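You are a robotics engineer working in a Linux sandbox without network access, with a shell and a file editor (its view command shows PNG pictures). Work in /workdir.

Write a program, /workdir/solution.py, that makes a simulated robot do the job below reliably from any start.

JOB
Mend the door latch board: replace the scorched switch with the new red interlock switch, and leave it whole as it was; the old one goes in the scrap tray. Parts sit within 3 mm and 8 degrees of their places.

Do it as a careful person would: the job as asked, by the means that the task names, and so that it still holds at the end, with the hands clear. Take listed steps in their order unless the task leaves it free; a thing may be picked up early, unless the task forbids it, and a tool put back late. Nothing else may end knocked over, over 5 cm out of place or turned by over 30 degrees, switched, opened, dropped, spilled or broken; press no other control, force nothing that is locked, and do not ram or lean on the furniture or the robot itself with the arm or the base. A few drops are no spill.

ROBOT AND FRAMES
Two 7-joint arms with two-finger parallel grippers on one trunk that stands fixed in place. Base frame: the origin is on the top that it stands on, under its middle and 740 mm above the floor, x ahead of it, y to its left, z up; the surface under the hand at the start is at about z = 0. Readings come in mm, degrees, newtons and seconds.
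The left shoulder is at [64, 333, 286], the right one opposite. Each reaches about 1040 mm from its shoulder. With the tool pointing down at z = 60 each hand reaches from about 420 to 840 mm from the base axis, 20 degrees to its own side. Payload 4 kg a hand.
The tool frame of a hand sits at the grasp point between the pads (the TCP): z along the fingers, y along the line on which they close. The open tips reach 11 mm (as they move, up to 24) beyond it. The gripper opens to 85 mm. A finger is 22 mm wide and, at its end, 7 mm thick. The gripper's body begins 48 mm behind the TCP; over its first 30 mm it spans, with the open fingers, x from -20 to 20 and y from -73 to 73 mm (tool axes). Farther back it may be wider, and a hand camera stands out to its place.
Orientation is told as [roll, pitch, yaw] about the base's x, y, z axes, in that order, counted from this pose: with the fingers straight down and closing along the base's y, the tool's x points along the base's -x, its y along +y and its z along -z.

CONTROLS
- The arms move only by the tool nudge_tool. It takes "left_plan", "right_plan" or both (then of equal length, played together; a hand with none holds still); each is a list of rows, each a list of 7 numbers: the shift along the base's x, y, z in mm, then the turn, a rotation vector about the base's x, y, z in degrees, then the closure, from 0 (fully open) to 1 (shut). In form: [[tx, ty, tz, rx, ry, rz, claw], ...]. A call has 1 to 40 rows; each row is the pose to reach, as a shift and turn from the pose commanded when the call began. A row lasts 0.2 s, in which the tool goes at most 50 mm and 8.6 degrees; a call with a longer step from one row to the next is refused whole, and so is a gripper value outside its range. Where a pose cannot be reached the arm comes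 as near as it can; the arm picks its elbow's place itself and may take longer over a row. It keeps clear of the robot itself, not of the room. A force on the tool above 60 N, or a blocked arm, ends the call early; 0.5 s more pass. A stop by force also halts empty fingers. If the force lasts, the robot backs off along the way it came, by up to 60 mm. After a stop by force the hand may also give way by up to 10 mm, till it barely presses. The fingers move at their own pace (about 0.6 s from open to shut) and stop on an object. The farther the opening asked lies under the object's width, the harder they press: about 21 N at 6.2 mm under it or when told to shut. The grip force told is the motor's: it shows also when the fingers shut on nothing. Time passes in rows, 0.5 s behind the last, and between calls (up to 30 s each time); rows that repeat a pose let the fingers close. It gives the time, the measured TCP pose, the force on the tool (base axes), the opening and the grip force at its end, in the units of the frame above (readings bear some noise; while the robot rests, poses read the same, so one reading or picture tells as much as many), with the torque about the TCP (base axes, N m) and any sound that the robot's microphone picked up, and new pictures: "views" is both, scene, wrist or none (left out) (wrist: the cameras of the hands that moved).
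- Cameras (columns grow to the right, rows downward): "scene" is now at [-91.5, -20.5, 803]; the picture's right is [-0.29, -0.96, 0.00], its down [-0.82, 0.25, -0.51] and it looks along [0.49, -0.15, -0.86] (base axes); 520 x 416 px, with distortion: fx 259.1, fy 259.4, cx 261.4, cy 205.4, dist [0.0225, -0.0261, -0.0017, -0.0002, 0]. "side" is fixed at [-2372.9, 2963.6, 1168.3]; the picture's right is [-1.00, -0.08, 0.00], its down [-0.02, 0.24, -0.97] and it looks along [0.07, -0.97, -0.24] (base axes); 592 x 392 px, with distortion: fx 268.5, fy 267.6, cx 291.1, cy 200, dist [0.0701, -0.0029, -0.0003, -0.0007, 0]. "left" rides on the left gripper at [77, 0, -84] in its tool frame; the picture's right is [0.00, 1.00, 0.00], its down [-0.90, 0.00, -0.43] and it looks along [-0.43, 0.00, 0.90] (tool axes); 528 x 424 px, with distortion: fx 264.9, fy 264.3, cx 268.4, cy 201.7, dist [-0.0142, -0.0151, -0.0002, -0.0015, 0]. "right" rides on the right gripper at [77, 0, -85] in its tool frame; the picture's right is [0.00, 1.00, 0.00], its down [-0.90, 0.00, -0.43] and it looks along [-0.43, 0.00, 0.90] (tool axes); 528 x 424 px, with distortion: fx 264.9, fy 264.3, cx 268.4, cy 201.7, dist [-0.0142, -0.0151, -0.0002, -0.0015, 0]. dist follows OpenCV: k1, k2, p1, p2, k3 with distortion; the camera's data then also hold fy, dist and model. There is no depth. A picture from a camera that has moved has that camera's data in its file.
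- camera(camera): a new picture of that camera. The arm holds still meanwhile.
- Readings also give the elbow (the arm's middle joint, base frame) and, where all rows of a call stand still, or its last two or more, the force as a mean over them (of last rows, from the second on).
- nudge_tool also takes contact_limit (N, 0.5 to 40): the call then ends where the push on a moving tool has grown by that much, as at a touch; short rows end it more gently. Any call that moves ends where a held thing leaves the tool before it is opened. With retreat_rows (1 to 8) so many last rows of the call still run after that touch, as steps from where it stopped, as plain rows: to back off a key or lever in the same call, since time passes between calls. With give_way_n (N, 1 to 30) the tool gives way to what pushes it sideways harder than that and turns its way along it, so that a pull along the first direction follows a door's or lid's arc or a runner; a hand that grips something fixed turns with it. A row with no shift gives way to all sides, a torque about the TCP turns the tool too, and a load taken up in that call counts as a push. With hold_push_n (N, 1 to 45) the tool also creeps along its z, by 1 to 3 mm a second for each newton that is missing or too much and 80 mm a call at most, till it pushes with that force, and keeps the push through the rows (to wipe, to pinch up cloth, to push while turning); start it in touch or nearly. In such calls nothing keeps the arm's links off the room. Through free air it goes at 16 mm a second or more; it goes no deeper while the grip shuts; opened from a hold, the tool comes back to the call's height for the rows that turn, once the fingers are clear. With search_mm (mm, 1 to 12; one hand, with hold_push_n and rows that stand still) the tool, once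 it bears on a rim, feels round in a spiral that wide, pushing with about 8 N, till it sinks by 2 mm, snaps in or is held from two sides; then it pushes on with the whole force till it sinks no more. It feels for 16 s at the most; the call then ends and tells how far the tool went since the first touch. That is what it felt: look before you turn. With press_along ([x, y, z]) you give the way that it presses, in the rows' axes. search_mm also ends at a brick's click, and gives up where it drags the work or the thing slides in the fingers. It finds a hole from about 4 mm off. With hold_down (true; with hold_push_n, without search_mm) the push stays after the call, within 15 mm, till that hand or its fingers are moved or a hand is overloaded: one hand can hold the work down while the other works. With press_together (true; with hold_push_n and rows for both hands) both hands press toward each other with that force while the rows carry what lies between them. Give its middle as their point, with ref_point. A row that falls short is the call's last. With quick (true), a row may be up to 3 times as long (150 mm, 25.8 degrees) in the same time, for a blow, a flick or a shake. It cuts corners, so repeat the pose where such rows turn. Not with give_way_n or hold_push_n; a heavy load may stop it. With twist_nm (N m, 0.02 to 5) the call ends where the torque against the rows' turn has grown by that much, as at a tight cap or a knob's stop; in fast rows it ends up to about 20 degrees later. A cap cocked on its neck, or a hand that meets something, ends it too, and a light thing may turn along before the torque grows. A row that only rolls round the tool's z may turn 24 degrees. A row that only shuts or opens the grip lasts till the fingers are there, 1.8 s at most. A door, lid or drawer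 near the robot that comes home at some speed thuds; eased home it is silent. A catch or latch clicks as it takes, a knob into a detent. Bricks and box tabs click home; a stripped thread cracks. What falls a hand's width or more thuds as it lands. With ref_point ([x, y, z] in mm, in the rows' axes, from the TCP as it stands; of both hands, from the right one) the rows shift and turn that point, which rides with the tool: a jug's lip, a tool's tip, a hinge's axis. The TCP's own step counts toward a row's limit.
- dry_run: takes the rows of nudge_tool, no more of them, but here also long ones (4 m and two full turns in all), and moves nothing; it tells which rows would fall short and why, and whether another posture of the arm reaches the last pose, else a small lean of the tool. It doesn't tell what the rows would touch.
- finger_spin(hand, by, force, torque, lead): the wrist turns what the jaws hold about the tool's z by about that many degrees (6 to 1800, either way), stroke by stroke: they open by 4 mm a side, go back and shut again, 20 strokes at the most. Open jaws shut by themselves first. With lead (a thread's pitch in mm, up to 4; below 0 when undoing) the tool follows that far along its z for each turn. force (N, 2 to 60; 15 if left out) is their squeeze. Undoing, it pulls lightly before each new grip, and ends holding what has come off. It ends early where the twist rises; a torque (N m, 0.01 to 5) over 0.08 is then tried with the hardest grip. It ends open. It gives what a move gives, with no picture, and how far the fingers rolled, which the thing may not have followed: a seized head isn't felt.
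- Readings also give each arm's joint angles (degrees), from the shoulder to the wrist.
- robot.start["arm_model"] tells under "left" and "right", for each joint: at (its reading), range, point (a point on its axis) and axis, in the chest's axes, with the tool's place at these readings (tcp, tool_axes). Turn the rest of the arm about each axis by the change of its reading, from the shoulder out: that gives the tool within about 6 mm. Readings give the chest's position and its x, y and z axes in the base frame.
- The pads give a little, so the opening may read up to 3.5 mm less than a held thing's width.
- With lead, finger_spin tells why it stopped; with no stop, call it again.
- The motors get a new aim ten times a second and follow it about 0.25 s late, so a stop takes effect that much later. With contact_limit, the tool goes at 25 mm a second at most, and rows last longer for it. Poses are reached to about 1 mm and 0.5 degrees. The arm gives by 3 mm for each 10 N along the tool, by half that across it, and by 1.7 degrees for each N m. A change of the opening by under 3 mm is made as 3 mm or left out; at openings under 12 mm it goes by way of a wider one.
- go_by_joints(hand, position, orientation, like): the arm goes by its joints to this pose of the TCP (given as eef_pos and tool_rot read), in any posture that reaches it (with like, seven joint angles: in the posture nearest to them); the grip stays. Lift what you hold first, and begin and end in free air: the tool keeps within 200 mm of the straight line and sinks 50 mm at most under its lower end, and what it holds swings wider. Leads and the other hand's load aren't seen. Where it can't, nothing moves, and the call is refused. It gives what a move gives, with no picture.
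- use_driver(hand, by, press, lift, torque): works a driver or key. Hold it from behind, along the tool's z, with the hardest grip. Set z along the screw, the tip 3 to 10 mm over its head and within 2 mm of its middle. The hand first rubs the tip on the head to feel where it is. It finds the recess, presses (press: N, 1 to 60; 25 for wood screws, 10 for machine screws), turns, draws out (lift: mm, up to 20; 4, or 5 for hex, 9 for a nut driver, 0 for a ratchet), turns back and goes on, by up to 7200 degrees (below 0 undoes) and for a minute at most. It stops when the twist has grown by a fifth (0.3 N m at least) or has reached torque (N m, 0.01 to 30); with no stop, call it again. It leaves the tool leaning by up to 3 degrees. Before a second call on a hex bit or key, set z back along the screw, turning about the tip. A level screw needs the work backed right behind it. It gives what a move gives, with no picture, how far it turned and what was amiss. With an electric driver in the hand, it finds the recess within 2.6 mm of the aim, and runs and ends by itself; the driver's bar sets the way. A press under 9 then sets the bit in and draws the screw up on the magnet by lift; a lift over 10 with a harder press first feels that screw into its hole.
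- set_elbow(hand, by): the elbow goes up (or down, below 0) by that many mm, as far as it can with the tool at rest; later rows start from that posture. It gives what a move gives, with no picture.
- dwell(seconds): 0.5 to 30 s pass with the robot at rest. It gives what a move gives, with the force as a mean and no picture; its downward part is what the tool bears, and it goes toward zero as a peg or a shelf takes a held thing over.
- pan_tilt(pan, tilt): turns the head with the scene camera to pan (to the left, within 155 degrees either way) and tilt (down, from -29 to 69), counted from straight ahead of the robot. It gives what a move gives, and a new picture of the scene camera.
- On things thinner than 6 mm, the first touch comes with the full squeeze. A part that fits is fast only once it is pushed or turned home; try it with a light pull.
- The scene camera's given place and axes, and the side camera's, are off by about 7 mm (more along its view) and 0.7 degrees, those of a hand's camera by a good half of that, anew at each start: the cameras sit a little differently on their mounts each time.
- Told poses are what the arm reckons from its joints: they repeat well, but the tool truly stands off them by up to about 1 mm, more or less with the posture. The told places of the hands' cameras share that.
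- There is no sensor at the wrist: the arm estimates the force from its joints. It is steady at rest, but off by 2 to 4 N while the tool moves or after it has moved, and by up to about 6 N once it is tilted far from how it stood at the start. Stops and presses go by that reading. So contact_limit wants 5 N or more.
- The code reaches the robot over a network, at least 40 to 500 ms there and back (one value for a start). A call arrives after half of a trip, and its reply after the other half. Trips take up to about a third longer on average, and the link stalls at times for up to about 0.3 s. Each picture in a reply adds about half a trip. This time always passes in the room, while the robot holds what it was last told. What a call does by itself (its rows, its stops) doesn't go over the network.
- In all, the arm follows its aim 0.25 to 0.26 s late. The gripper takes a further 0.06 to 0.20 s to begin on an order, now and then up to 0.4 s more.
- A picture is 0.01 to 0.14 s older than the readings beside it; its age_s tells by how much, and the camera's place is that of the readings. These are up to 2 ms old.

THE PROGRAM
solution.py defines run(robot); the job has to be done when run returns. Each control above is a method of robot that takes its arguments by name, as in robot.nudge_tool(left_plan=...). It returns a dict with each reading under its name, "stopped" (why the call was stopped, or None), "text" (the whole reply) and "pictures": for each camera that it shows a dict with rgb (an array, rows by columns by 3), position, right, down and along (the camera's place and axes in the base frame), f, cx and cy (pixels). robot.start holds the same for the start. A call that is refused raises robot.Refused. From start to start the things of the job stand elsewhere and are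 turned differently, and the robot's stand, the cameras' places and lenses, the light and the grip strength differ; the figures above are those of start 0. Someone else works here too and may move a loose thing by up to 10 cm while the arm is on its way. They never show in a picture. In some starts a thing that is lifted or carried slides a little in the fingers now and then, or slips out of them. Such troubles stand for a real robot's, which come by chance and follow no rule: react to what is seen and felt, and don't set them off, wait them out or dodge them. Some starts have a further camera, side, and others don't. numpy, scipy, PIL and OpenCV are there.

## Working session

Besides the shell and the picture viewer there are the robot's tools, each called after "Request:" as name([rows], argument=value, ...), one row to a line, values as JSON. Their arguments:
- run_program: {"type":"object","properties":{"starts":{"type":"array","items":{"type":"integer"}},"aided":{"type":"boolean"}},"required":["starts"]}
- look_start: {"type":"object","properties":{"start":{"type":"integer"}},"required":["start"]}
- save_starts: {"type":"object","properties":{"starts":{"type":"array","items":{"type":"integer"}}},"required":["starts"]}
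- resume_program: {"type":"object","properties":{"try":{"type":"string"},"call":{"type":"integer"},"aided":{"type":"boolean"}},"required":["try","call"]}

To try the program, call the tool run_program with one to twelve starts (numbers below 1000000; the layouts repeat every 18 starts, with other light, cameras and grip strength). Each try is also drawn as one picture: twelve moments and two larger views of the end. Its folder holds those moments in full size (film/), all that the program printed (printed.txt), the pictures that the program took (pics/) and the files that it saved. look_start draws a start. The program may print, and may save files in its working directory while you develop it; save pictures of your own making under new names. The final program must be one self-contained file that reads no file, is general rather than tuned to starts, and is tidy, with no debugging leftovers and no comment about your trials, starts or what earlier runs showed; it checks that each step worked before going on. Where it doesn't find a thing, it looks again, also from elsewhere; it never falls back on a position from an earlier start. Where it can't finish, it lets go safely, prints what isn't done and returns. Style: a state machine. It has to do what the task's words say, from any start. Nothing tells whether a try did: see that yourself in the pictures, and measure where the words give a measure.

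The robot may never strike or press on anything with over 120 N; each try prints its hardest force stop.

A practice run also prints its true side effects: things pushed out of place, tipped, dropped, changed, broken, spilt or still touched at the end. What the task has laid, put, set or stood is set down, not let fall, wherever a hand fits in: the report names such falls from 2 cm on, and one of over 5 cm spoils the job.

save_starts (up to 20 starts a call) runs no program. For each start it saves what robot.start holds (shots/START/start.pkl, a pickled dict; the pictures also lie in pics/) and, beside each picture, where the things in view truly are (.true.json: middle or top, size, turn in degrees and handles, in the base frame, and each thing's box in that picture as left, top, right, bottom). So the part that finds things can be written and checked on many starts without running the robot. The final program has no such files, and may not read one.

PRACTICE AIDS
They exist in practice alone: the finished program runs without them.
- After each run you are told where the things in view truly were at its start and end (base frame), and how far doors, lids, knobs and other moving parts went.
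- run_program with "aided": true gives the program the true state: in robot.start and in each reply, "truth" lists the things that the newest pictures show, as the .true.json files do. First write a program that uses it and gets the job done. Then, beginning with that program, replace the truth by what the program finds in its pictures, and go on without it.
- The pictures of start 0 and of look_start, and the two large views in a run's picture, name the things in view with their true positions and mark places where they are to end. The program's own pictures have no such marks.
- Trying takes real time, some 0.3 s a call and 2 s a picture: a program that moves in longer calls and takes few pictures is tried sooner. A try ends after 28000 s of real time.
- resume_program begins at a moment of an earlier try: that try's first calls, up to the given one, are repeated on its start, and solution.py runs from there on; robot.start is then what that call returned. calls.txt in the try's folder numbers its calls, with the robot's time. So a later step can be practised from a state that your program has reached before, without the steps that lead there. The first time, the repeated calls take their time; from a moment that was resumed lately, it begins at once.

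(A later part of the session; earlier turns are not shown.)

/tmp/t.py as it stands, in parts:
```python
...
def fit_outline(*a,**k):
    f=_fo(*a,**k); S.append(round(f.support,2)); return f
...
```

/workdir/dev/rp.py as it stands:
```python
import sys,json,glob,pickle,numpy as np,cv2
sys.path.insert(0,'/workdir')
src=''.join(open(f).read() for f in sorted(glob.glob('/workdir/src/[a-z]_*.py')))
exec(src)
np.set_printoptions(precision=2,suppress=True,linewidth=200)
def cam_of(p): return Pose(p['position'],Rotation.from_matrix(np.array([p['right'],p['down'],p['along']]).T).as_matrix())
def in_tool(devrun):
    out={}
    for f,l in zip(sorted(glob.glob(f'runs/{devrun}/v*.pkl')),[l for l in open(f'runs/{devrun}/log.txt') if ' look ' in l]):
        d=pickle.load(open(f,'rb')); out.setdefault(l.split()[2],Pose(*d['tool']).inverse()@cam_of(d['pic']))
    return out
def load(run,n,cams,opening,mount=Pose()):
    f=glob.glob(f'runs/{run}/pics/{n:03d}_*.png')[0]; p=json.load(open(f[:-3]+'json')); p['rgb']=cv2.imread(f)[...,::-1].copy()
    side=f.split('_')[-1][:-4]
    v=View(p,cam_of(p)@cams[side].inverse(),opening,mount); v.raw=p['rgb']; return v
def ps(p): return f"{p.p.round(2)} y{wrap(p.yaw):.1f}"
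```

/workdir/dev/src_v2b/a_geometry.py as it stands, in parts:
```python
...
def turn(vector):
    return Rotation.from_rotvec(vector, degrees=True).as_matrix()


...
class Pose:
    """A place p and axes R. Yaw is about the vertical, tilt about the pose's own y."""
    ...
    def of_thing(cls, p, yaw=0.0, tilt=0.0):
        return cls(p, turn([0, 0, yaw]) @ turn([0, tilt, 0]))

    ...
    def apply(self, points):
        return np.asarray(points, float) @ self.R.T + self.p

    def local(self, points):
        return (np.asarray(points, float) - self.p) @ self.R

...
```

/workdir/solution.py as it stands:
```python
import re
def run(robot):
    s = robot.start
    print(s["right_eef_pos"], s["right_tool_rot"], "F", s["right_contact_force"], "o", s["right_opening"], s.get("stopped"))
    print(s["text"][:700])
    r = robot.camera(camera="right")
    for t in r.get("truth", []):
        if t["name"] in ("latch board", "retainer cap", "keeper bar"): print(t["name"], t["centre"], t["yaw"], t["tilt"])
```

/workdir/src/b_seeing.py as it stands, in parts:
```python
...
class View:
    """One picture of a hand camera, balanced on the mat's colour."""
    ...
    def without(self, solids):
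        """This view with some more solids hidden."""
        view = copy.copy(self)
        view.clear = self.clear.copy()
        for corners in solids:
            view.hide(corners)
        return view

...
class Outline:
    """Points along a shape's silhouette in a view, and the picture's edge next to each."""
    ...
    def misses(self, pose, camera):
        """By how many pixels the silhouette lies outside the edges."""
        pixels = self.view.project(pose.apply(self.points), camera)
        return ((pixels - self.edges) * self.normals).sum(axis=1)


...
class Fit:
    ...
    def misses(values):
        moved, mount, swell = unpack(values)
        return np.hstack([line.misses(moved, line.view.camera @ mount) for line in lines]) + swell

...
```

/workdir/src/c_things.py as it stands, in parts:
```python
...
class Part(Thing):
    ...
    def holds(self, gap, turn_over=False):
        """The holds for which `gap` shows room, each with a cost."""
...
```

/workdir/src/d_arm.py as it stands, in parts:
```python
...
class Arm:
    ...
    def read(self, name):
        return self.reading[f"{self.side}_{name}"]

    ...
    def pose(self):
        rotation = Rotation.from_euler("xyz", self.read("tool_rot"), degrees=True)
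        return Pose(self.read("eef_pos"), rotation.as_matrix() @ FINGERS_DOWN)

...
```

Request:
resume_program(try="062_start123", call=151, aided=true)

```text
start 123: the program ran to its end; ended at 318 s after 1 calls; force stops 0; side effects: lb cap0 is still touched; picture: runs/064_start123/film.png
truly, at the start (base frame, mm): latch board middle [227.0, -3.0, 24.0], turned -83.0 degrees; grey monitor switch middle [227.0, 36.0, 24.0], turned -83.0 degrees; red interlock switch middle [201.0, 232.0, 5.0], turned -25.0 degrees; blue sensing switch middle [236.0, -43.0, 24.0], turned -83.0 degrees; keeper bar middle [227.0, -3.0, 34.0], turned -83.0 degrees; retainer cap middle [220.0, 65.0, 47.0], turned -83.0 degrees; retainer cap middle [235.0, -70.0, 47.0], turned -83.0 degrees; scorched switch middle [232.0, -3.0, 24.0], turned -83.0 degrees; scrap top [237.0, -185.0, 4.0], turned -90.0 degrees; leaflet middle [486.0, -3.0, 133.0], turned -89.0 degrees; scrap tray middle [237.0, -185.0, 12.0], turned -90.0 degrees
truly, at the end (base frame, mm): latch board middle [227.0, -3.0, 24.0], turned -83.0 degrees; grey monitor switch middle [227.0, 36.0, 24.0], turned -83.0 degrees; red interlock switch middle [231.0, -4.0, 24.0], turned -83.0 degrees; blue sensing switch middle [236.0, -43.0, 24.0], turned -83.0 degrees; keeper bar middle [227.0, -2.0, 34.0], turned -83.0 degrees; retainer cap middle [217.0, 68.0, 56.0], turned -87.0 degrees; retainer cap middle [135.0, -151.0, 8.0], turned -90.0 degrees; scorched switch middle [240.0, -189.0, 9.0], turned -90.0 degrees; scrap top [237.0, -185.0, 4.0], turned -90.0 degrees; scrap tray middle [237.0, -185.0, 12.0], turned -90.0 degrees; leaflet middle [486.0, -3.0, 133.0], turned -89.0 degrees
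[216.5, 69.4, 79.7] [-0.1, -0.2, 126.8] F [0.7, 0.4, -0.5] o 17.6 stopped in row 4 (right hand): the force on the tool changed by as much as was asked; the commanded pose now lies on the row's line, as far along as the tool got
time: 317.6
left_eef_pos: [125.5, 282.5, 1224.4]
left_tool_rot: [150.3, 19.7, -94.4]
left_contact_force: [3.0, 3.8, -0.2]
left_moment: [0.59, -0.54, 0.08]
left_opening: 28.4
left_gripper_force: 0.1
left_joint angles: [34.6, -25.0, 0.1, 39.7, -0.7, 20.4, -53.8]
left_elbow: [-83.0, 434.9, 666.9]
right_eef_pos: [216.5, 69.4, 79.7]
right_tool_rot: [-0.1, -0.2, 126.8]
right_contact_force: [0.7, 0.4, -0.5]
right_moment: [-0.11, 0.02, 0.03]
right_opening: 17.6
right_gripper_force: 27.7
right_joint angles: [72.7, 33.6, 6.2, 108.2, -5.7, 38.3, -116.2]
right_elbow: [134.9, -108.9, 636.0]
right joints allow a turn about the tool's z of: [100.0, -360.0]
chest position: [-0.1, 0.0, 285.9]
chest axes: [[1
latch board [227.0, -3.0, 24.0] -83.0 0
keeper bar [227.0, -2.0, 34.0] -83.0 0
retainer cap [217.0, 68.0, 56.0] -87.0 0
retainer cap [135.0, -151.0, 8.0] -90.0 0
```

Request:
resume_program(try="062_start123", call=152, aided=true)

```text
start 123: the program ran to its end; ended at 323 s after 1 calls; force stops 0; side effects: lb cap0 is still touched; picture: runs/065_start123/film.png
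truly, at the start (base frame, mm): latch board middle [227.0, -3.0, 24.0], turned -83.0 degrees; grey monitor switch middle [227.0, 36.0, 24.0], turned -83.0 degrees; red interlock switch middle [201.0, 232.0, 5.0], turned -25.0 degrees; blue sensing switch middle [236.0, -43.0, 24.0], turned -83.0 degrees; keeper bar middle [227.0, -3.0, 34.0], turned -83.0 degrees; retainer cap middle [220.0, 65.0, 47.0], turned -83.0 degrees; retainer cap middle [235.0, -70.0, 47.0], turned -83.0 degrees; scorched switch middle [232.0, -3.0, 24.0], turned -83.0 degrees; scrap top [237.0, -185.0, 4.0], turned -90.0 degrees; leaflet middle [486.0, -3.0, 133.0], turned -89.0 degrees; scrap tray middle [237.0, -185.0, 12.0], turned -90.0 degrees
truly, at the end (base frame, mm): latch board middle [227.0, -3.0, 24.0], turned -83.0 degrees; grey monitor switch middle [227.0, 36.0, 24.0], turned -83.0 degrees; red interlock switch middle [231.0, -4.0, 24.0], turned -83.0 degrees; blue sensing switch middle [236.0, -43.0, 24.0], turned -83.0 degrees; keeper bar middle [227.0, -2.0, 34.0], turned -83.0 degrees; retainer cap middle [219.0, 65.0, 47.0], turned -87.0 degrees; retainer cap middle [135.0, -151.0, 8.0], turned -90.0 degrees; scorched switch middle [240.0, -189.0, 9.0], turned -90.0 degrees; scrap top [237.0, -185.0, 4.0], turned -90.0 degrees; scrap tray middle [237.0, -185.0, 12.0], turned -90.0 degrees; leaflet middle [486.0, -3.0, 133.0], turned -89.0 degrees
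[218.4, 65.6, 71.4] [-0.7, 0.6, 126.5] F [1.0, 2.4, 0.7] o 17.6 stopped in row 2 (right hand): it sank and bears again, or is held from two sides; the commanded pose is now the measured one
time: 322.9
left_eef_pos: [125.5, 282.5, 1224.4]
left_tool_rot: [150.3, 19.7, -94.4]
left_contact_force: [3.1, 3.7, -0.1]
left_mean force: [3.22, 3.71, -0.2]
left_moment: [0.58, -0.55, 0.09]
left_opening: 28.4
left_gripper_force: 0.1
left_joint angles: [34.6, -25.0, 0.1, 39.7, -0.7, 20.4, -53.8]
left_elbow: [-83.0, 435.2, 667.0]
right_eef_pos: [218.4, 65.6, 71.4]
right_tool_rot: [-0.7, 0.6, 126.5]
right_contact_force: [1.0, 2.4, 0.7]
right_mean force: [1.34, 1.13, 5.98]
right_moment: [-0.12, 0.08, 0.08]
right_opening: 17.6
right_gripper_force: 27.8
right_joint angles: [73.6, 34.3, 7.1, 109.3, -5.3, 36.4, -116.9]
right_elbow: [131.8, -104.1, 633.0]
right joints allow a turn about the tool's z
latch board [227.0, -3.0, 24.0] -83.0 0
keeper bar [227.0, -2.0, 34.0] -83.0 0
retainer cap [219.0, 65.0, 47.0] -87.0 1
retainer cap [135.0, -151.0, 8.0] -90.0 0
```

Request:
resume_program(try="062_start123", call=153, aided=true)

```text
start 123: the program ran to its end; ended at 324 s after 1 calls; force stops 0; side effects: lb cap0 is still touched; picture: runs/066_start123/film.png
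truly, at the start (base frame, mm): latch board middle [227.0, -3.0, 24.0], turned -83.0 degrees; grey monitor switch middle [227.0, 36.0, 24.0], turned -83.0 degrees; red interlock switch middle [201.0, 232.0, 5.0], turned -25.0 degrees; blue sensing switch middle [236.0, -43.0, 24.0], turned -83.0 degrees; keeper bar middle [227.0, -3.0, 34.0], turned -83.0 degrees; retainer cap middle [220.0, 65.0, 47.0], turned -83.0 degrees; retainer cap middle [235.0, -70.0, 47.0], turned -83.0 degrees; scorched switch middle [232.0, -3.0, 24.0], turned -83.0 degrees; scrap top [237.0, -185.0, 4.0], turned -90.0 degrees; leaflet middle [486.0, -3.0, 133.0], turned -89.0 degrees; scrap tray middle [237.0, -185.0, 12.0], turned -90.0 degrees
truly, at the end (base frame, mm): latch board middle [226.0, -3.0, 36.0], turned -83.0 degrees; grey monitor switch middle [226.0, 36.0, 42.0], turned -83.0 degrees; red interlock switch middle [231.0, -4.0, 36.0], turned -83.0 degrees; blue sensing switch middle [235.0, -43.0, 30.0], turned -83.0 degrees; keeper bar middle [227.0, -4.0, 46.0], turned -83.0 degrees; retainer cap middle [219.0, 61.0, 69.0], turned -88.0 degrees; retainer cap middle [135.0, -151.0, 8.0], turned -90.0 degrees; scorched switch middle [240.0, -189.0, 9.0], turned -90.0 degrees; scrap top [237.0, -185.0, 4.0], turned -90.0 degrees; scrap tray middle [237.0, -185.0, 12.0], turned -90.0 degrees; leaflet middle [486.0, -3.0, 133.0], turned -89.0 degrees
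[218.4, 61.4, 93.7] [-0.8, 1.0, 126.4] F [2.8, -2.2, -12.6] o 17.6 None
time: 324.1
left_eef_pos: [125.6, 282.5, 1224.4]
left_tool_rot: [150.3, 19.7, -94.4]
left_contact_force: [3.1, 3.7, -0.2]
left_moment: [0.58, -0.56, 0.1]
left_opening: 28.4
left_gripper_force: 0.1
left_joint angles: [34.6, -25.0, 0.1, 39.7, -0.7, 20.4, -53.8]
left_elbow: [-83.0, 434.9, 666.9]
right_eef_pos: [218.4, 61.4, 93.7]
right_tool_rot: [-0.8, 1.0, 126.4]
right_contact_force: [2.8, -2.2, -12.6]
right_moment: [0.07, -0.02, 0.0]
right_opening: 17.6
right_gripper_force: 27.7
right_joint angles: [74.3, 31.5, 7.9, 108.9, -4.5, 39.8, -117.6]
right_elbow: [124.9, -118.9, 644.0]
right joints allow a turn about the tool's z of: [100.0, -360.0]
chest position: [-0.1, 0.0, 285.9]
chest axes: [[1.
latch board [226.0, -3.0, 36.0] -83.0 8
keeper bar [227.0, -4.0, 46.0] -83.0 8
retainer cap [219.0, 61.0, 69.0] -88.0 8
retainer cap [135.0, -151.0, 8.0] -90.0 0
```

```bash
cd /workdir && cat > dev/t22.py <<'E'
exec(open('dev/rp.py').read())
mid={'retainer cap':[0,0,7.5],'keeper bar':[0,0,5],'red interlock switch':[-1.5,4,5],'scorched switch':[-1.5,4,5]}
n=0
for d in sorted(glob.glob('runs/0[2-6]*_start*')):
    if 'DROP' in open(d+'/solution.py').read() if glob.glob(d+'/solution.py') else True: scn='(scn)'
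    else: scn=''
    for f in sorted(glob.glob(d+'/v*.pkl')):
        try: x=pickle.load(open(f,'rb'))
        except: continue
        if not x.get('truth') or not x.get('hold') or len(x['hold'])!=3: continue
        name,p,R=x['hold']; tool=Pose(*x['tool']); pose=tool@Pose(p,R); c=pose.apply(mid[name])
        t=[t for t in x['truth'] if t['name']==name and np.linalg.norm(t['centre']-c)<25]
        if not t: continue
        n+=1
        e=Pose.of_thing((0,0,0),tool.yaw).local(t[0]['centre']-c)
        if abs(e[2])>1.6 or abs(e[0])>2.6: print(d[5:],scn,f[-8:-4],name,e.round(1),'tilt',t[0]['tilt'],'tool tilt',round(tool.tilt),'o',x['opening'])
print(n)
E
python3 dev/t22.py | tail -60
```

```text
021_start3  v015 retainer cap [-2.4  0.9  2.8] tilt 24 tool tilt 0 o 18.0
021_start3  v027 retainer cap [-2.5 -0.1  1.9] tilt 115 tool tilt 0 o 17.6
021_start3  v036 retainer cap [-2.8  0.   1.5] tilt 156 tool tilt 0 o 18.0
021_start3  v044 retainer cap [-0.3  1.3  1.7] tilt 90 tool tilt 0 o 18.0
021_start3  v068 retainer cap [-0.2 -0.2  1.8] tilt 90 tool tilt 0 o 17.6
021_start3  v091 retainer cap [-3.1  0.1  2. ] tilt 155 tool tilt 0 o 18.0
021_start3  v099 retainer cap [-0.1 -0.2  1.8] tilt 90 tool tilt 0 o 17.6
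021_start3  v115 retainer cap [-0.1 -1.  -3.1] tilt 0 tool tilt 0 o 17.6
021_start4  v011 red interlock switch [-11.4  -2.6   8.9] tilt 24 tool tilt 0 o 16.0
021_start4  v012 red interlock switch [-11.2  -3.    9. ] tilt 24 tool tilt 0 o 16.0
021_start4  v024 red interlock switch [-0.4 -3.4  6.9] tilt 114 tool tilt 0 o 16.0
021_start4  v032 red interlock switch [ 4.5 -2.4 -0.3] tilt 180 tool tilt 0 o 16.0
021_start4  v040 red interlock switch [ 3.3 -2.7  0.9] tilt 180 tool tilt 0 o 16.0
021_start4  v048 red interlock switch [ 5.7 -3.5  0.5] tilt 179 tool tilt 0 o 16.0
021_start4  v061 red interlock switch [-10.1  -5.8   8.4] tilt 156 tool tilt 0 o 16.0
021_start4  v069 red interlock switch [-0.7 -4.  13. ] tilt 90 tool tilt 0 o 10.4
021_start4  v077 red interlock switch [-0.6 -5.3  7. ] tilt 66 tool tilt 0 o 16.0
021_start7  v015 retainer cap [-3.  -0.2  3.1] tilt 24 tool tilt 0 o 17.7
021_start7  v024 retainer cap [-2.9  0.3  1.2] tilt 66 tool tilt 0 o 17.7
021_start7  v039 retainer cap [-4.   0.9  2.9] tilt 156 tool tilt 0 o 17.9
021_start7  v047 retainer cap [-1.   0.3  1.9] tilt 88 tool tilt 0 o 17.7
021_start7  v055 retainer cap [-0.4  0.8  2.2] tilt 90 tool tilt 0 o 17.7
023_start2  v081 retainer cap [-2.8 -0.2  0.5] tilt 0 tool tilt 0 o 17.9
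023_start2  v087 retainer cap [-1.6 -1.1  1.6] tilt 2 tool tilt 0 o 17.9
023_start9  v039 red interlock switch [-0.3  3.   1.7] tilt 0 tool tilt 0 o 16.1
029_start7 (scn) v032 retainer cap [-0.2  1.2  1.9] tilt 163 tool tilt 0 o 17.7
029_start7 (scn) v101 retainer cap [-1.7  0.   1.9] tilt 74 tool tilt 0 o 17.7
030_start10 (scn) v020 retainer cap [-0.7  1.2 -1.7] tilt 5 tool tilt -17 o 17.7
030_start10 (scn) v045 keeper bar [ 0.4  0.5 -2.5] tilt 0 tool tilt 0 o 16.1
030_start10 (scn) v046 keeper bar [ 0.5  0.5 -3. ] tilt 1 tool tilt -1 o 16.1
030_start11 (scn) v011 retainer cap [-0.2 -0.7 -2.3] tilt 1 tool tilt 0 o 17.7
030_start11 (scn) v028 retainer cap [-1.7  0.   1.7] tilt 71 tool tilt 0 o 17.9
030_start12 (scn) v011 retainer cap [ 0.4 -1.  -2.7] tilt 0 tool tilt 0 o 17.7
030_start14 (scn) v015 retainer cap [-3.1 -0.5 -2.8] tilt 0 tool tilt 0 o 17.6
030_start9 (scn) v043 scorched switch [-9.2 -1.8 -0.7] tilt 3 tool tilt 18 o 18.5
032_start16 (scn) v052 scorched switch [-0.6  3.2  1.6] tilt 1 tool tilt 0 o 15.9
032_start3 (scn) v018 retainer cap [-1.1  0.2  2.9] tilt 170 tool tilt 0 o 17.6
032_start3 (scn) v019 retainer cap [-1.2 -0.2  2.6] tilt 170 tool tilt 0 o 17.6
032_start3 (scn) v058 scorched switch [-0.9 -3.4  1.6] tilt 1 tool tilt 12 o 16.0
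032_start4 (scn) v023 retainer cap [-0.9 -0.3 -1.8] tilt 7 tool tilt 19 o 17.7
032_start4 (scn) v046 scorched switch [0.4 1.1 2.4] tilt 92 tool tilt -24 o 10.4
032_start9 (scn) v121 keeper bar [-3.7 -0.  -1. ] tilt 0 tool tilt 0 o 16.1
032_start9 (scn) v140 retainer cap [ 0.5 -0.2  1.6] tilt 2 tool tilt 0 o 18.0
033_start3 (scn) v043 scorched switch [-8.3 -1.  -1. ] tilt 4 tool tilt 12 o 18.4
037_start7  v036 keeper bar [ 0.4  0.1 -1.8] tilt 0 tool tilt 0 o 16.1
038_start15 (scn) v015 retainer cap [ 0.5  0.4 -2.3] tilt 0 tool tilt 0 o 17.6
038_start15 (scn) v050 keeper bar [-0.3 -0.1 -1.8] tilt 0 tool tilt 0 o 15.9
038_start15 (scn) v055 retainer cap [-0.4 -0.1  2. ] tilt 0 tool tilt 0 o 17.6
055_start80  v019 keeper bar [ 0.4 -0.5 -3.3] tilt 2 tool tilt 0 o 16.1
057_start97  v011 retainer cap [-0.9  1.  -1.6] tilt 0 tool tilt 0 o 17.5
057_start98  v050 retainer cap [-0.   0.8  2.3] tilt 0 tool tilt 0 o 17.6
058_start92  v037 retainer cap [ 0.9 -0.4  2.1] tilt 2 tool tilt 0 o 17.9
058_start92  v038 retainer cap [-1.3 -0.1  2.5] tilt 2 tool tilt 0 o 17.9
059_start94  v046 retainer cap [0.3 0.2 2.1] tilt 2 tool tilt 0 o 17.9
059_start94  v047 retainer cap [-0.8  0.5  1.9] tilt 2 tool tilt 0 o 17.9
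060_start1 (scn) v045 retainer cap [-2.7  0.7  1.6] tilt 0 tool tilt 0 o 17.8
063_start123  v015 retainer cap [-0.1 -0.1 -2.7] tilt 0 tool tilt 0 o 17.6
063_start123  v050 keeper bar [-0.2  0.4 -2.1] tilt 180 tool tilt 0 o 16.1
063_start123  v051 keeper bar [-0.2 -0.3 -2.6] tilt 180 tool tilt 0 o 16.1
836
```

```bash
cd /workdir && cat > dev/t23.py <<'E'
exec(open('dev/rp.py').read())
import re
mid={'retainer cap':[0,0,7.5],'keeper bar':[0,0,5],'red interlock switch':[-1.5,4,5.15]}
shp={'retainer cap':CAP,'keeper bar':BAR,'red interlock switch':SWITCH}
rows=[]
for d in sorted(glob.glob('runs/0[23-6]*_start*')):
    if d[5:8]<'023' or not glob.glob(d+'/log.txt'): continue
    st='';first_=False
    for l in open(d+'/log.txt'):
        if l.startswith('=='): st=l.split()[1]; first_=True
        m=re.match(r'\s+look (v\d+)',l)
        if not m or not st.startswith('fit'): continue
        try: x=pickle.load(open(f'{d}/{m[1]}.pkl','rb'))
        except: continue
        if not x.get('truth') or not x.get('hold') or len(x['hold'])!=3 or not first_: continue
        first_=False
        name,p,R=x['hold']; tool=Pose(*x['tool']); pose=tool@Pose(p,R); c=pose.apply(mid[name])
        t=[t for t in x['truth'] if t['name']==name and np.linalg.norm(t['centre']-c)<12 and t['tilt']<8]
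        if not t or pose.R[2,2]<.99: continue
        ax=turn(tool.yaw*UP); e=(t[0]['centre']-c)@ax
        v=View(x['pic'],tool,x['opening'],Pose(*x['mount']))
        if name=='keeper bar':
            a=fit_outline([v],BAR,pose,(4,1,0,0,3,1),axes=ax); b=fit_outline([v],BAR,pose,(4,1,4,0,3,1),axes=ax)
        else:
            a=fit_outline([v],shp[name],pose,(4,.08,0,0,0,0),axes=ax); b=fit_outline([v],shp[name],pose,(4,.08,4,0,0,0),axes=ax)
        rows.append((d[5:],name,e,(a.pose.p-pose.p)@ax,(b.pose.p-pose.p)@ax,tool.tilt,a.support,b.support))
pickle.dump(rows,open('dev/holds.pkl','wb'))
for name in mid:
    R=[r for r in rows if r[1]==name]
    e,a,b=(np.array([r[k] for r in R]) for k in (2,3,4))
    f=lambda v:f"{v.mean():5.2f}±{v.std():.2f}"
    print(name,len(R),'| true x',f(e[:,0]),'z',f(e[:,2]),'| xfit',f(a[:,0]),'resid',f(e[:,0]-a[:,0]),'| xz fit resid x',f(e[:,0]-b[:,0]),'z',f(e[:,2]-b[:,2]))
    A=np.c_[e[:,0],e[:,2],np.ones(len(R))]; print('   xfit ~ x,z,1:',np.linalg.lstsq(A,a[:,0],rcond=None)[0],' zfit ~',np.linalg.lstsq(A,b[:,2],rcond=None)[0])
    for r in R:
        if abs(r[3][0])>1.8 or abs(r[2][2])>1.6: print('    ',r[0],'true',r[2].round(1),'x',r[3][0].round(1),'xz',r[4][[0,2]].round(1),round(r[5]),round(r[6],2),round(r[7],2))
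E
python3 dev/t23.py
```

```text
retainer cap 99 | true x -0.40±0.91 z  0.64±0.57 | xfit  0.22±0.77 resid -0.62±0.98 | xz fit resid x -3.41±1.44 z  4.44±1.68
   xfit ~ x,z,1: [ 0.3   0.63 -0.07]  zfit ~ [-0.31  1.   -4.57]
     024_start3 true [-0.4 -0.2  0.4] x 1.8 xz [ 6.5 -6.3] 0 0.9 0.81
     030_start12 true [-0.1  0.  -0.8] x -1.9 xz [ 4.  -7.4] 0 0.57 0.77
     032_start9 true [ 0.5 -0.2  1.6] x 2.2 xz [ 4.3 -2.8] 0 0.51 0.64
     037_start37 true [2.3 1.  1.2] x 1.8 xz [ 6.8 -6.6] 0 0.54 0.77
     038_start15 true [-0.4 -0.1  2. ] x 1.1 xz [ 2.2 -1.5] 0 0.94 0.94
     058_start92 true [ 0.9 -0.4  2.1] x 2.1 xz [ 4.2 -2.8] 0 0.95 0.98
     059_start94 true [0.3 0.2 2.1] x 1.5 xz [ 5.1 -4.7] 0 0.94 0.91
keeper bar 49 | true x  0.01±0.82 z  0.02±0.68 | xfit -0.08±0.56 resid  0.09±0.74 | xz fit resid x  0.02±0.72 z  0.43±1.32
   xfit ~ x,z,1: [ 0.34  0.12 -0.08]  zfit ~ [ 0.14  0.63 -0.42]
     030_start10 true [ 0.4  0.5 -2.5] x 0.1 xz [ 0.3 -2.8] 0 0.91 0.91
     037_start7 true [ 0.4  0.1 -1.8] x -0.3 xz [-0.1 -1.6] 0 0.96 0.98
     038_start15 true [-0.3 -0.1 -1.8] x -1.0 xz [-0.9 -1.4] 0 0.87 0.9
red interlock switch 52 | true x -0.44±0.93 z  0.32±0.50 | xfit  0.21±0.94 resid -0.65±0.92 | xz fit resid x -2.50±1.53 z  2.89±1.97
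   xfit ~ x,z,1: [0.54 0.37 0.33]  zfit ~ [-0.03  0.23 -2.65]
     023_start2 true [ 0.1 -2.4 -0.2] x 2.2 xz [ 4.1 -2.9] 0 1.0 0.99
     024_start2 true [ 0.3 -1.6 -0.1] x 2.1 xz [ 3.4 -1.9] 0 1.0 1.0
     035_start51 true [-0.5  2.2  1.1] x 2.0 xz [ 3.9 -2.3] 0 0.72 0.71
     038_start2 true [ 1.  -2.3  0.5] x 2.3 xz [ 4.1 -2.6] 0 1.0 0.99
```

```bash
cd /workdir && echo "Fz after first lift:"; cat runs/0[3-6]*_start*/log.txt | grep "contact_limit': 35" | sed 's/.*F=\[//;s/\].*//' | awk '{print $3}' | sort -n | awk '{a[NR]=$1} END{print NR, a[1],a[2],a[3],a[4],a[5],a[int(NR*.02)],a[int(NR/2)],a[NR]}'; grep -h "contact_limit': 35" runs/0[3-6]*_start*/log.txt | grep -o "heard.*" | sort | uniq -c
cat > dev/t24.py <<'E'
exec(open('dev/rp.py').read())
import re
from multiprocessing import Pool
rx=re.compile(r"\s+fit BOARD \[(.*?)\] y(\S+) t(\S+) d=\[(.*?)\] dy=(\S+) sup=(\S+)$")
cor={'retainer cap':CAP,'keeper bar':BAR,'red interlock switch':SWITCH,'scorched switch':SWITCH}
def ends(v,pose):
    o=Outline(v,BOARD,pose,v.camera,2); m=o.points[np.abs(o.misses(pose,v.camera)-np.median(o.misses(pose,v.camera)))<0.8] if len(o.points) else o.points
    return np.sum(np.abs(m[:,0])>80),np.sum(np.abs(o.seen[:,0])>80)
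B2=replace(BOARD,ends_from=80.0)
def work(d):
    out=[];v=None;st=''
    for l in open(d+'/log.txt'):
        if l.startswith('=='): st=l.split()[1]
        m=re.match(r'\s+look (v\d+)',l)
        if m: v=m[1]
        m=rx.match(l.rstrip())
        if m:
            x=pickle.load(open(f'{d}/{v}.pkl','rb')); tool=Pose(*x['tool']); w=View(x['pic'],tool,x['opening'],Pose(*x['mount']))
            if x['hold']: w=w.without([(tool@Pose(*x['hold'][1:])).apply(cor[x['hold'][0]].corners)])
            pose=Pose.of_thing(np.array(m[1].split(),float),float(m[2]))
            f=fit_outline([w],B2,pose,(5,5,0,0,0,4))
            bad=[]
            for dx in (-12,-7,7,12):
                g=fit_outline([w],B2,pose@Pose([dx,0,0]),(5,5,0,0,0,4)); bad.append((np.linalg.norm(g.pose.p-pose.p),g.support))
            out.append((d[5:],v,st,float(m[6]),f.support,ends(w,f.pose),bad))
    return out
ds=[d for d in sorted(glob.glob('runs/0[35-6]*_start*')) if d[5:8]>='031' and glob.glob(d+'/log.txt')]
with Pool(8) as p: R=sum(p.map(work,ds),[])
pickle.dump(R,open('dev/ends.pkl','wb'))
print(len(R))
for r in sorted(R,key=lambda r:r[4])[:25]: print(r[:4],round(r[4],2),r[5])
b=np.array([x for r in R for x in r[6]]); wrong=b[b[:,0]>2]
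print('stuck',len(wrong),'of',len(b),'support pct',np.percentile(wrong[:,1],[50,90,99,100]),(wrong[:,1]>.38).sum(),(wrong[:,1]>.5).sum())
E
nproc; time OMP_NUM_THREADS=1 python3 dev/t24.py
```

```text
Fz after first lift:
588 -4. -3.4 -3.3 -3.2 -3.2 -3. -0.6 4.1
    128 heard: pop']
2
1316
('036_start55', 'v011', 'remove_cap', 0.17) 0.21 (np.int64(36), np.int64(62))
('036_start55', 'v021', 'remove_bar', 0.25) 0.26 (np.int64(39), np.int64(57))
('036_start55', 'v009', 'remove_cap', 0.38) 0.37 (np.int64(33), np.int64(62))
('036_start55', 'v009', 'remove_cap', 0.38) 0.37 (np.int64(33), np.int64(62))
('036_start55', 'v016', 'remove_cap', 0.16) 0.51 (np.int64(10), np.int64(15))
('037_start55', 'v010', 'remove_cap', 0.81) 0.63 (np.int64(20), np.int64(52))
('031_start41', 'v022', 'scrap_old', 0.69) 0.64 (np.int64(47), np.int64(60))
('037_start55', 'v022', 'scrap_old', 0.65) 0.65 (np.int64(46), np.int64(58))
('032_start9', 'v142', 'fit_cap', 0.81) 0.67 (np.int64(25), np.int64(60))
('032_start9', 'v105', 'scrap_old', 0.73) 0.67 (np.int64(22), np.int64(50))
('036_start60', 'v022', 'scrap_old', 0.75) 0.67 (np.int64(47), np.int64(59))
('032_start9', 'v111', 'fit_switch', 0.76) 0.68 (np.int64(22), np.int64(52))
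('058_start94', 'v032', 'fit_switch', 0.79) 0.69 (np.int64(27), np.int64(61))
('031_start40', 'v047', 'fit_cap', 0.91) 0.72 (np.int64(21), np.int64(40))
('032_start9', 'v112', 'fit_switch', 0.96) 0.77 (np.int64(32), np.int64(62))
('036_start65', 'v047', 'fit_cap', 0.87) 0.77 (np.int64(23), np.int64(43))
('036_start62', 'v027', 'fit_switch', 0.78) 0.78 (np.int64(50), np.int64(60))
('036_start55', 'v011', 'remove_cap', 0.85) 0.79 (np.int64(33), np.int64(63))
('060_start1', 'v041', 'fit_cap', 0.81) 0.79 (np.int64(25), np.int64(46))
('060_start9', 'v010', 'remove_cap', 0.93) 0.8 (np.int64(11), np.int64(20))
('060_start9', 'v048', 'fit_cap', 0.88) 0.8 (np.int64(22), np.int64(40))
('032_start4', 'v014', 'remove_cap', 0.85) 0.8 (np.int64(26), np.int64(47))
('031_start33', 'v033', 'fit_switch', 0.81) 0.81 (np.int64(53), np.int64(61))
('036_start55', 'v013', 'remove_cap', 0.87) 0.82 (np.int64(34), np.int64(60))
('035_start45', 'v028', 'fit_switch', 0.81) 0.82 (np.int64(47), np.int64(56))
stuck 4902 of 5264 support pct [0.35 0.55 0.86 0.97] 1588 590
real	2m43.472s
user	5m18.899s
sys	0m1.570s
```

```bash
cd /workdir && ls && ls src && wc -l src/* && cat build.sh
```

```text
__pycache__
build.sh
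dev
pics
runs
shots
solution.py
src
start0
view
a_geometry.py
b_seeing.py
c_things.py
d_arm.py
e_room.py
f_job.py
  123 src/a_geometry.py
  242 src/b_seeing.py
  319 src/c_things.py
  380 src/d_arm.py
  218 src/e_room.py
  574 src/f_job.py
 1856 total
#!/bin/bash
cd /workdir; cat src/[a-z]_*.py > solution.py
[ "$1" = final ] || cat dev/debug.py >> solution.py
[ -f dev/scn_$1.py ] && cat dev/scn_$1.py >> solution.py
python3 -m py_compile solution.py && wc -l solution.py
```

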